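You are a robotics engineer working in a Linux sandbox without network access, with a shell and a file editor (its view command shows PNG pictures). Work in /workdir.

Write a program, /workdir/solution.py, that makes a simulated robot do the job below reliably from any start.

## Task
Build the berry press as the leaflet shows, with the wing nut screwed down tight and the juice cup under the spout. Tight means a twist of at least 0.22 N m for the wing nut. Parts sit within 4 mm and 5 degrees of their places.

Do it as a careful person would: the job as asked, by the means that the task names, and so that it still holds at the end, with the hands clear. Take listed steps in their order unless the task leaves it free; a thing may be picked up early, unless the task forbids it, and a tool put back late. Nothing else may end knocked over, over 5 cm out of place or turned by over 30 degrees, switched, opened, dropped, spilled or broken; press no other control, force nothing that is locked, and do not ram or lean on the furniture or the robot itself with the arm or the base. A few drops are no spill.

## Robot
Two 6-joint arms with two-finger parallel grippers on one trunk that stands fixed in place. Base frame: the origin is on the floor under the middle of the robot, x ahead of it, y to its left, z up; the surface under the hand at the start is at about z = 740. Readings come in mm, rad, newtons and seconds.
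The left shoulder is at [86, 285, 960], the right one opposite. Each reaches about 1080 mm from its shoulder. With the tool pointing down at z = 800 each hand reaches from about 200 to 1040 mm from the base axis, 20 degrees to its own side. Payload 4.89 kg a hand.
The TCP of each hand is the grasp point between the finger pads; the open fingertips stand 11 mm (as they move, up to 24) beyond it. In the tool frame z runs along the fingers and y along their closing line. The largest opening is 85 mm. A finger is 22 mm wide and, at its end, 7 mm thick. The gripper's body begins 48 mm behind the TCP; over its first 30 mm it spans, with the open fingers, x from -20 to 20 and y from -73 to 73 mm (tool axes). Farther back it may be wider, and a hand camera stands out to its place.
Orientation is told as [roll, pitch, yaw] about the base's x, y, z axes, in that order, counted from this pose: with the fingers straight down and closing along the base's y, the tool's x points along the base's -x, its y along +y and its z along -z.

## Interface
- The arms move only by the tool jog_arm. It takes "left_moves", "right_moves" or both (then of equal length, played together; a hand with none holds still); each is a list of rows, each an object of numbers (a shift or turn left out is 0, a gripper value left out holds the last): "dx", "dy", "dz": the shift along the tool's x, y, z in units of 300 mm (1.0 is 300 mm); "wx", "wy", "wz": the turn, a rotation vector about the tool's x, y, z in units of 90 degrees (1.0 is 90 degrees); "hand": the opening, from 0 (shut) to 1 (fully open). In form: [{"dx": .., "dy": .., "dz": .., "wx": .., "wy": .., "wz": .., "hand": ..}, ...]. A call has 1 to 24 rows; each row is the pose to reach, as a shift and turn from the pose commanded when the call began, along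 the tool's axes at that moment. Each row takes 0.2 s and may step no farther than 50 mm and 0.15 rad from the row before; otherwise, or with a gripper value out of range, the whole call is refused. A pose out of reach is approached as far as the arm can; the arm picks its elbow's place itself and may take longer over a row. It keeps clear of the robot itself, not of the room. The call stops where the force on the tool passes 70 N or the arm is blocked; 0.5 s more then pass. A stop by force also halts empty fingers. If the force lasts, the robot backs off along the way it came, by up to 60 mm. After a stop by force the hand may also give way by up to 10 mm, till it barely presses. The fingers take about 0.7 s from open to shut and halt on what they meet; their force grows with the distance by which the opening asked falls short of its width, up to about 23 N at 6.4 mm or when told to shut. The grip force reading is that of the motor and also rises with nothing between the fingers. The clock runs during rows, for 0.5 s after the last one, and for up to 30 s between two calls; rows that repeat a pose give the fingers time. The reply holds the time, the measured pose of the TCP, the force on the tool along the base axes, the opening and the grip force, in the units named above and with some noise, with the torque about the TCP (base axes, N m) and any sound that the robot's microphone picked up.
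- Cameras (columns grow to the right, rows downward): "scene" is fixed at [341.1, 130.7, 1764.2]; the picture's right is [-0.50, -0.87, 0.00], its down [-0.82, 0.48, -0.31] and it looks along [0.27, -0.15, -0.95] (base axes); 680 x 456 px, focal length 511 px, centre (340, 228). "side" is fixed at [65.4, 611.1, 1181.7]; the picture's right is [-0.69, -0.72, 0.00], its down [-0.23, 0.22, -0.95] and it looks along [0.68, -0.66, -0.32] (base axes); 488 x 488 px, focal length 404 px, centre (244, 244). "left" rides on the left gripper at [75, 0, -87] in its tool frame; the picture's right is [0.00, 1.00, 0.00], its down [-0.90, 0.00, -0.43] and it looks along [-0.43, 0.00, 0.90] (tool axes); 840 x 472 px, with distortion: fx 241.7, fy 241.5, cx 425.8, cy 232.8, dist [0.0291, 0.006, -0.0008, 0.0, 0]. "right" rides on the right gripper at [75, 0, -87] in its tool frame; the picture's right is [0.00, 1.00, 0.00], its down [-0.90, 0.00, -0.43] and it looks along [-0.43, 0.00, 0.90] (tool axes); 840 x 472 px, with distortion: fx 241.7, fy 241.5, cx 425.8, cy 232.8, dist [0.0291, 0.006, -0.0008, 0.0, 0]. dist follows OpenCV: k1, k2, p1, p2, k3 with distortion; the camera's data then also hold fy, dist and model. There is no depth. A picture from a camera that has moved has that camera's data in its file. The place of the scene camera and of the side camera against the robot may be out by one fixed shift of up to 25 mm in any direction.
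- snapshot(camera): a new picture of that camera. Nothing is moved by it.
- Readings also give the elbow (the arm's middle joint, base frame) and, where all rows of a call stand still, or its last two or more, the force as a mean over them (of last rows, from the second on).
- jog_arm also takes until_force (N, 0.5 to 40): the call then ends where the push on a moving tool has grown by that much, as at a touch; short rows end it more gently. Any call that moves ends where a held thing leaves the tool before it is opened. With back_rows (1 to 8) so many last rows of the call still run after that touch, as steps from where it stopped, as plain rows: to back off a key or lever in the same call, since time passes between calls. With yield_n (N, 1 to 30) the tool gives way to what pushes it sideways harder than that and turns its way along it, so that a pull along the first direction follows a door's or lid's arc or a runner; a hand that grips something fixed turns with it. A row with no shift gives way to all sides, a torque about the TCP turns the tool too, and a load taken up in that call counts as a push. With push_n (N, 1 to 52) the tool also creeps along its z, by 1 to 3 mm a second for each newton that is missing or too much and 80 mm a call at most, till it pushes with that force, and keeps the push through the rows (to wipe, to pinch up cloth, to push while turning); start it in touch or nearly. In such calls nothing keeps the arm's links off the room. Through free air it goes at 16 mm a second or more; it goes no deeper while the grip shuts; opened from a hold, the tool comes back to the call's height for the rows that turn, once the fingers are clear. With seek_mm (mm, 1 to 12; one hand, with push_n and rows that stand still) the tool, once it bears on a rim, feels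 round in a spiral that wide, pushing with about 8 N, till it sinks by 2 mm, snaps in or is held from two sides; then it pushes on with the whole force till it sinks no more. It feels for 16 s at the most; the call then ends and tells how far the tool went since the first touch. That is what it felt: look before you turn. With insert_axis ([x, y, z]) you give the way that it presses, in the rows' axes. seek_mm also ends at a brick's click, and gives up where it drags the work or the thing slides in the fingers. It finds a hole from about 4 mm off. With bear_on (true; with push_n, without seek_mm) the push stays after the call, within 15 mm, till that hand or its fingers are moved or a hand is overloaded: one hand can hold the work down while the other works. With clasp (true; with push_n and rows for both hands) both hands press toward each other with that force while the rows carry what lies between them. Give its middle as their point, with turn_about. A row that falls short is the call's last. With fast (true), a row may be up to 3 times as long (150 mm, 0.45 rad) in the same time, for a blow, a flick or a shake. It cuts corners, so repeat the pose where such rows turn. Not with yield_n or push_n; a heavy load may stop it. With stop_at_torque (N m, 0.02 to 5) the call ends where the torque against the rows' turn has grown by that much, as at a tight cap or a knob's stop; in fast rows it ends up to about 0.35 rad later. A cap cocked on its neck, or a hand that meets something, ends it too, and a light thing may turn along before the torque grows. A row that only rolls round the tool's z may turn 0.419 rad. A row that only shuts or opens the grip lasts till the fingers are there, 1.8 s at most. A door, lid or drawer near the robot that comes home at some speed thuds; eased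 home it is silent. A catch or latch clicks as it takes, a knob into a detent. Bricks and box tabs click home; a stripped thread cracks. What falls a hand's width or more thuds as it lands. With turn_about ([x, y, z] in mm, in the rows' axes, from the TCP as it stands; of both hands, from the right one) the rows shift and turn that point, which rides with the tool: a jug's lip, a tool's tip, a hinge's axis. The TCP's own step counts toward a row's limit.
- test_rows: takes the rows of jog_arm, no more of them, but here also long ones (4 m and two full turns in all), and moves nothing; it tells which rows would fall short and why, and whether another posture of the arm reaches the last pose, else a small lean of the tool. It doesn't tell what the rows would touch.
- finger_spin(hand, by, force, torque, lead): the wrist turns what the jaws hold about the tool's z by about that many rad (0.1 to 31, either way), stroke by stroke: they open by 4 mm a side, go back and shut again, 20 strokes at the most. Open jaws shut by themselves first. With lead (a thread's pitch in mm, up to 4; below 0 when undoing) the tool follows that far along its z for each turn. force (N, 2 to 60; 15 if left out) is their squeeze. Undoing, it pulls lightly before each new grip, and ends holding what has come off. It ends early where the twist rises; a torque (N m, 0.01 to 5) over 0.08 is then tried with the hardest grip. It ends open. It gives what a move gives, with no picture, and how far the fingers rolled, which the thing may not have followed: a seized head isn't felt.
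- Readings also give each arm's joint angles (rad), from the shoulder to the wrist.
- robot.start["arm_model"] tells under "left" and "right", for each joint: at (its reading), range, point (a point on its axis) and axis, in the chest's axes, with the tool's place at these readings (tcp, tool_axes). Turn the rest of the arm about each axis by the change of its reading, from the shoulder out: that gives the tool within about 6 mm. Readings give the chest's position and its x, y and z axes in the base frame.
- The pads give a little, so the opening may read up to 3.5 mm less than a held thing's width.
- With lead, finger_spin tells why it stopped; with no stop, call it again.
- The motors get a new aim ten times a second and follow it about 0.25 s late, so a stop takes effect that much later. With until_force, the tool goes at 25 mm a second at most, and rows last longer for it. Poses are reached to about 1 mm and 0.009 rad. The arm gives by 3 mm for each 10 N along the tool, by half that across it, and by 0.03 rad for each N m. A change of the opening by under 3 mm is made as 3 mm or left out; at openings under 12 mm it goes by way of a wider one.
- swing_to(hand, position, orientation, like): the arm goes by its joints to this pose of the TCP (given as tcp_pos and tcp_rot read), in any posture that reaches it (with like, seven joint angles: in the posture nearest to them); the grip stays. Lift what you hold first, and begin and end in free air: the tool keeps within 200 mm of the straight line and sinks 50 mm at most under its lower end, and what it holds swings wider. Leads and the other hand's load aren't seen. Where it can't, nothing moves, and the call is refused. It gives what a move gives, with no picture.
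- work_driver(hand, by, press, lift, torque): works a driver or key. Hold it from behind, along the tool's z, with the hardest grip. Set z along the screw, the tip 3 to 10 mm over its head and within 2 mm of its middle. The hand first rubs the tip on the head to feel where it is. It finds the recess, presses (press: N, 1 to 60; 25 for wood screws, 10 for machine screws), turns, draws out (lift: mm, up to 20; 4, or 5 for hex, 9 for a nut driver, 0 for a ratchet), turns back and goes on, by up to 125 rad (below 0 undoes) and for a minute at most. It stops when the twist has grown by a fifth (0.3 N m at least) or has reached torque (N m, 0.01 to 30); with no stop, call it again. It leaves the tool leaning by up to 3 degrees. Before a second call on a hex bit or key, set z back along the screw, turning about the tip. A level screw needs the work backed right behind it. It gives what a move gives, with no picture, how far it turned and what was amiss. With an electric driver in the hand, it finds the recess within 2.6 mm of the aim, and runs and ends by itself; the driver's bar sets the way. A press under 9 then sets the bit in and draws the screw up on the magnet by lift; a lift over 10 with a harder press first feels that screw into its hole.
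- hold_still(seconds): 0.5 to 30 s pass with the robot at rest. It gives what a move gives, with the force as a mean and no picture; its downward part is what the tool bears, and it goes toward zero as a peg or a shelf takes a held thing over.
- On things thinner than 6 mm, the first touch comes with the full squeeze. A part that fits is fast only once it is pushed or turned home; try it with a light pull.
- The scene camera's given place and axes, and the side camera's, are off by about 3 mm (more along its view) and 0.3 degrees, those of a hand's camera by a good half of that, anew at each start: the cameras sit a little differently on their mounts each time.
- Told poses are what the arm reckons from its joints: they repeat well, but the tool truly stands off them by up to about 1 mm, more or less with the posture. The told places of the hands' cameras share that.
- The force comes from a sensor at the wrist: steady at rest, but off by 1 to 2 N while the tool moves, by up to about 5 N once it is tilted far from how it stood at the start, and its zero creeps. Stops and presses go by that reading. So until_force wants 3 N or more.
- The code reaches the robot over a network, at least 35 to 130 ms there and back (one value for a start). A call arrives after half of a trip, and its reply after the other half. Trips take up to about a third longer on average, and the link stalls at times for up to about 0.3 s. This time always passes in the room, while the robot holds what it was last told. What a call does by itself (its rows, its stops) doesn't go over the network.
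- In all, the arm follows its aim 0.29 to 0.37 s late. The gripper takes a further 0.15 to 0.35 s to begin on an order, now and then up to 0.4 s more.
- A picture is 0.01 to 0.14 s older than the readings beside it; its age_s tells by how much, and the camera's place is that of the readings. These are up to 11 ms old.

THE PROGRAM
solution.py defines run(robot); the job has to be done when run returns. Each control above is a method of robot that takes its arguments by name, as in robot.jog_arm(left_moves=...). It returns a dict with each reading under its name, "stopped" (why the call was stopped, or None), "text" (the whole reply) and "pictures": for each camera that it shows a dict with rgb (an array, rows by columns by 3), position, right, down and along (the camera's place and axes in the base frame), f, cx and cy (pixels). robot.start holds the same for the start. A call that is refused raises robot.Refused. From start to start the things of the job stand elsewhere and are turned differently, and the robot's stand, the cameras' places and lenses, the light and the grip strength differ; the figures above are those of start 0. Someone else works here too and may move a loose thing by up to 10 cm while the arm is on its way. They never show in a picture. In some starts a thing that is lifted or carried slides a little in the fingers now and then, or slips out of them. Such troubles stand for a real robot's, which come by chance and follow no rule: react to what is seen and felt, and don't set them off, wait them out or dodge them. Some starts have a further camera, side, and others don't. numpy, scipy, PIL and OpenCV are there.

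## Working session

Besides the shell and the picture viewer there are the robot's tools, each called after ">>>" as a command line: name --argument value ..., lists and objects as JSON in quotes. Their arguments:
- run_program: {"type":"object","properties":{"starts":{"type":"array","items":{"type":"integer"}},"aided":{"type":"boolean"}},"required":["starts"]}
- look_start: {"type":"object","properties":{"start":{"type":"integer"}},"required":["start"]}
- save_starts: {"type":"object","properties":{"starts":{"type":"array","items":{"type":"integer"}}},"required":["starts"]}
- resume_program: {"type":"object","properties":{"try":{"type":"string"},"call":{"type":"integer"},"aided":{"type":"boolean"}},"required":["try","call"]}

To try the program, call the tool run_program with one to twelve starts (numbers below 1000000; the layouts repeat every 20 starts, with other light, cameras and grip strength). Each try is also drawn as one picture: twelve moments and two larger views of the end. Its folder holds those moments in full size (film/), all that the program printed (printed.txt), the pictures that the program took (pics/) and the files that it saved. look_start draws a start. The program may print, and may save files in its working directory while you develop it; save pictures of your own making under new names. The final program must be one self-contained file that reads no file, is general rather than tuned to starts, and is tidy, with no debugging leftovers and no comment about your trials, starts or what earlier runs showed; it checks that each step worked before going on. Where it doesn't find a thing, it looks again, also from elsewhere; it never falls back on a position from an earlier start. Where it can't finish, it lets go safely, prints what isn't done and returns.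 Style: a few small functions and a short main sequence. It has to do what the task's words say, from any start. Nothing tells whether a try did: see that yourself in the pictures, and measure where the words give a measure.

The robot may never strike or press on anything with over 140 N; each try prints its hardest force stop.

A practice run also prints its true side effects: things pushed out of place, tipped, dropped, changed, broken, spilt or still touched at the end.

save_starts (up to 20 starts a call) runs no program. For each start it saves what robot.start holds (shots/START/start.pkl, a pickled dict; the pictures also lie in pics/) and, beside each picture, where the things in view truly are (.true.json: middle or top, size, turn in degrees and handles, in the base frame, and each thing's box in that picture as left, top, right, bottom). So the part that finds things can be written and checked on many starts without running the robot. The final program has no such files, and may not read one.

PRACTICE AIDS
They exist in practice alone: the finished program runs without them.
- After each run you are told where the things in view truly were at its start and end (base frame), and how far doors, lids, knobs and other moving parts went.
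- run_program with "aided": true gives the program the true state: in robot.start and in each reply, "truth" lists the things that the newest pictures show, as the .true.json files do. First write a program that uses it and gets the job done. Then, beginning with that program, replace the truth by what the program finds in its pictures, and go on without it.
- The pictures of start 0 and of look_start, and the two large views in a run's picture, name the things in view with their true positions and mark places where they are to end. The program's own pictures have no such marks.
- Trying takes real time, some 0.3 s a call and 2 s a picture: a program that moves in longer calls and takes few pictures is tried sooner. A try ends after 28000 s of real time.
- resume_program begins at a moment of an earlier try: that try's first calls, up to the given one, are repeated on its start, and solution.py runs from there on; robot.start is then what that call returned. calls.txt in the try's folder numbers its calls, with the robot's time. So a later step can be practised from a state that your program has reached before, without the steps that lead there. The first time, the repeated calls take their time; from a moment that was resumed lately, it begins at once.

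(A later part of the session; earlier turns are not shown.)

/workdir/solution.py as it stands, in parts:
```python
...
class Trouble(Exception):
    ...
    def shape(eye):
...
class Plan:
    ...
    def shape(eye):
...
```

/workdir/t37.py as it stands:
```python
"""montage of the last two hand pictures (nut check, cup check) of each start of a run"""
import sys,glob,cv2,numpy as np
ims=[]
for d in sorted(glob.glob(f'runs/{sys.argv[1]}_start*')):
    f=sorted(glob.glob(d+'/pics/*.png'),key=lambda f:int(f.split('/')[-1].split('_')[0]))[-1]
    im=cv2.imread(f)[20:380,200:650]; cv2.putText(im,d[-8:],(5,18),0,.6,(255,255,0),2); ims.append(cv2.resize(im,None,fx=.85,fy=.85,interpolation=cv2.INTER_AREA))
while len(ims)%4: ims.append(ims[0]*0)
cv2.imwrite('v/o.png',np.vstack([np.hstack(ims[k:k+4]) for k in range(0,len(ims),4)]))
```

```bash
cd /workdir && cat > truth_038.txt <<'E'
182 775 77 -80 769 114
183 620 89 -90 619 126
184 766 57 -89 765 94
185 597 54 -89 596 90
186 649 111 -94 652 148
187 771 73 -94 774 110
188 717 79 -77 709 115
189 784 122 -97 788 159
E
python3 t67.py 038 && python3 t37.py 038 && python3 - <<'E'
import cv2, numpy as np
ims=[cv2.imread(f'v/{n}.png') for n in 'noe']
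ims=[cv2.resize(i,(1400,int(i.shape[0]*1400/i.shape[1])),interpolation=cv2.INTER_AREA) for i in ims]
cv2.imwrite('v/all.png',np.vstack(ims))
E
for d in runs/038_start*; do cmp $d/solution.py solution.py && echo -n "same "; done; echo; cat runs/03[78]_start*/printed.txt | sort | uniq -c; grep -n "#" solution.py | grep -v "^[0-9]*:# ----" | cut -c1-130
```

```text
182 cup off [-0.3 -0.6] q 0.89 | nut 557_left.png z 953.0 tilt 1.3 deg
183 cup off [ 0.2 -1.1] q 0.92 | nut 542_left.png z 947.6 tilt 1.1 deg
184 cup off [-0.3  0.3] q 0.87 | nut 540_left.png z 947.4 tilt 1.0 deg
185 cup off [-1.5 -1. ] q 0.80 | nut 580_left.png z 951.2 tilt 2.2 deg
186 cup off [ 0.1 -0.4] q 0.82 | nut 538_left.png z 953.9 tilt 2.0 deg
187 cup off [-1.8  0.2] q 0.92 | nut 542_left.png z 951.0 tilt 0.3 deg
188 cup off [ 1.  -0.9] q 0.91 | nut 548_left.png z 953.9 tilt 1.6 deg
189 cup off [-0.1 -2.3] q 0.88 | nut 568_left.png z 951.5 tilt 0.8 deg
same same same same same same same same 
     20 The press is built.
      1 Trouble: the fallen stave does not stay upright
      1 Trouble: the jaws closed to 38.0 mm instead of 22 mm
      7 Trouble: the part slipped out of the fingers
      3 Trouble: the spacer is no longer where it was seen
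      1 Trouble: the wing nut is no longer where it was seen
19:# rings: (radius, height) of the round edges seen from above; foot: radius of the underside;
20:# width: what the jaws close on; clear: how far above the underside the fingertips stay.
28:CUP_BAND = (27.1, 38.1)  # the lower edge of its coloured band
32:# The press, with heights above the table.
39:CLEAR = 1030  # height of the TCP at which the fingers pass over the finished press
40:LOW = 808  # height at which a carried part passes over the other loose ones
41:LOWEST = 933  # height of the TCP at which the palm still clears the rod
42:PITCHES = (0, 0.14, 0.28, 0.42)  # leaning the hand back adds reach
43:TIGHT = 0.32  # N m
44:BACK = 50  # how far the hand stands off before it closes in on a fallen part
45:HIDDEN = 9999  # a cover of this height hides everything
110:# An outline is an (n, 2, 3) array of short strokes along a thing's edges. A shape is a
111:# function that gives the outline seen from an eye, both in the thing's own frame.
344:# How far a fit may be expected to move a pose: x, y, z and the turns about them.
349:WIDE = (5, 4, 3, 2, 1.5, 1.2)  # how many pixels off an edge is looked for, pass by pass, from a rough guess
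479:    if kind is BOARD:  # a spacer looks like its hub, but has no disc of dark wood round it
569:# A fallen part's origin is its middle.
734:        self.mount = np.eye(4)  # the camera's true pose against its told one
735:        self.load = np.eye(4)  # the held thing's pose in the hand
736:        self.origin = None  # the hand's pose where that thing can be put back; None when it is empty
737:        self.parted = np.eye(4)  # a thing's pose as it last left the fingers
879:        self.arm = self.left  # the one at work
881:        self.site = None  # where the rod stood when it was first seen
882:        self.lost = True  # whether the press has to be searched for
883:        self.sockets = list(SOCKETS)  # those of the rack that still hold a stave
884:        self.unset = len(SOCKETS)  # how many staves are not yet in the press
885:        self.bodies = [cylinder(6, FLOOR, ROD_TOP)]  # what stands on the press and hides it
886:        self.loose = []  # the loose parts as last seen, as (kind, pose)
887:        self.vacated = []  # flat places that parts were taken from
888:        self.delivered = None  # the seat or the pocket that a part was last brought to
889:        self.misses = []  # poses at which a fallen part could not be taken
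928:        if self.lost and self.unset < len(SOCKETS):  # the staves may then stand on any side
1101:    if apart(pose, bench.press) < 128 + kind.radius:  # out from under the spout or the rim
1309:    arm.load = frame(arm.load[:3, 3] * (1, 0, 1), (0, swing, 0))  # the pads centre it and set it square
1467:# The hand and the part are modelled as balls (x, y, z, radius), all else as convex solids.
1469:Grip = namedtuple("Grip", "pose width cost")  # the hand's pose in a fallen part's frame
1470:STAND, BED = (-90, -120, 0), (-135, -100, 0)  # open places by the press, to stand a part and to lay a stave
1471:PLAY = 14  # how much wider than the part the jaws open
```

View /workdir/v/all.png

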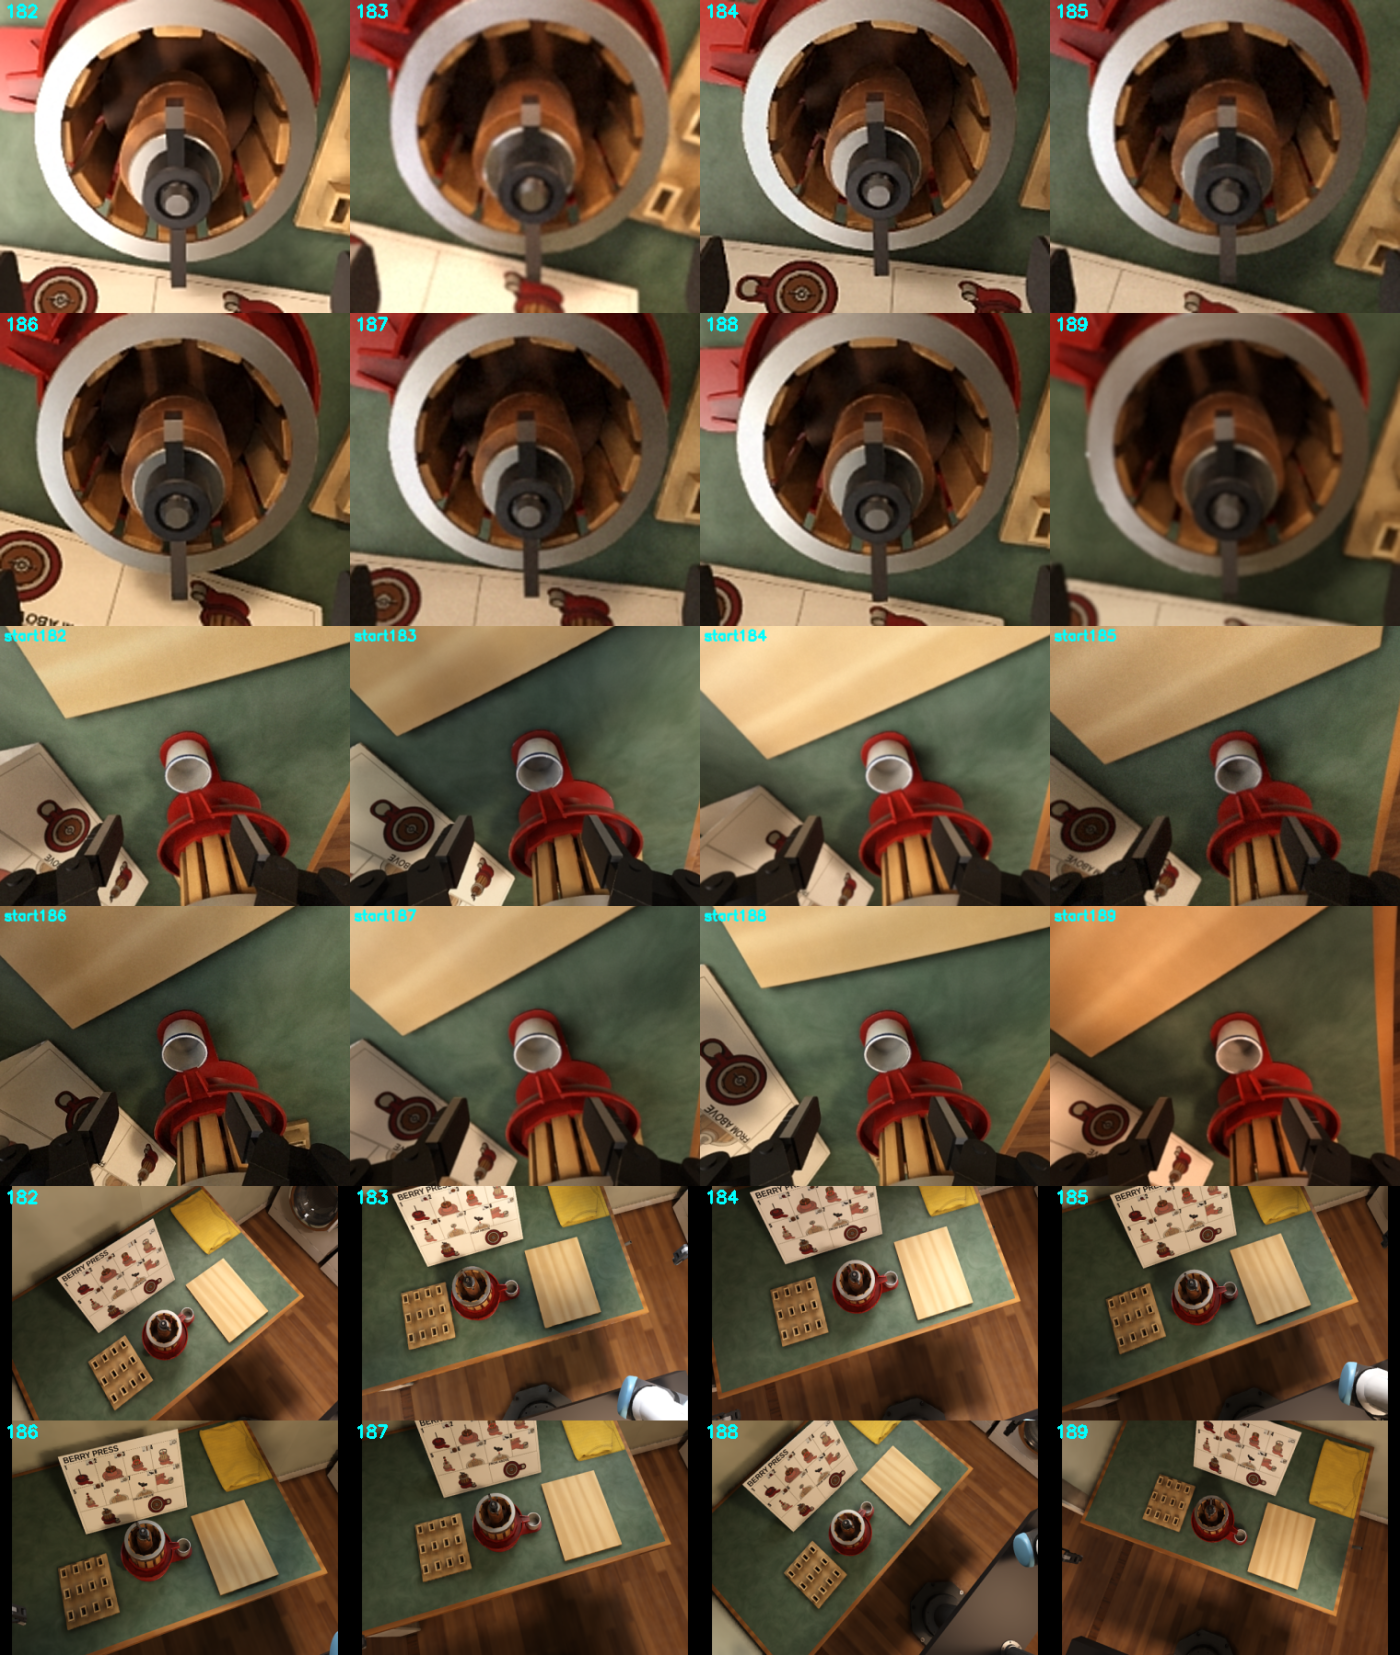

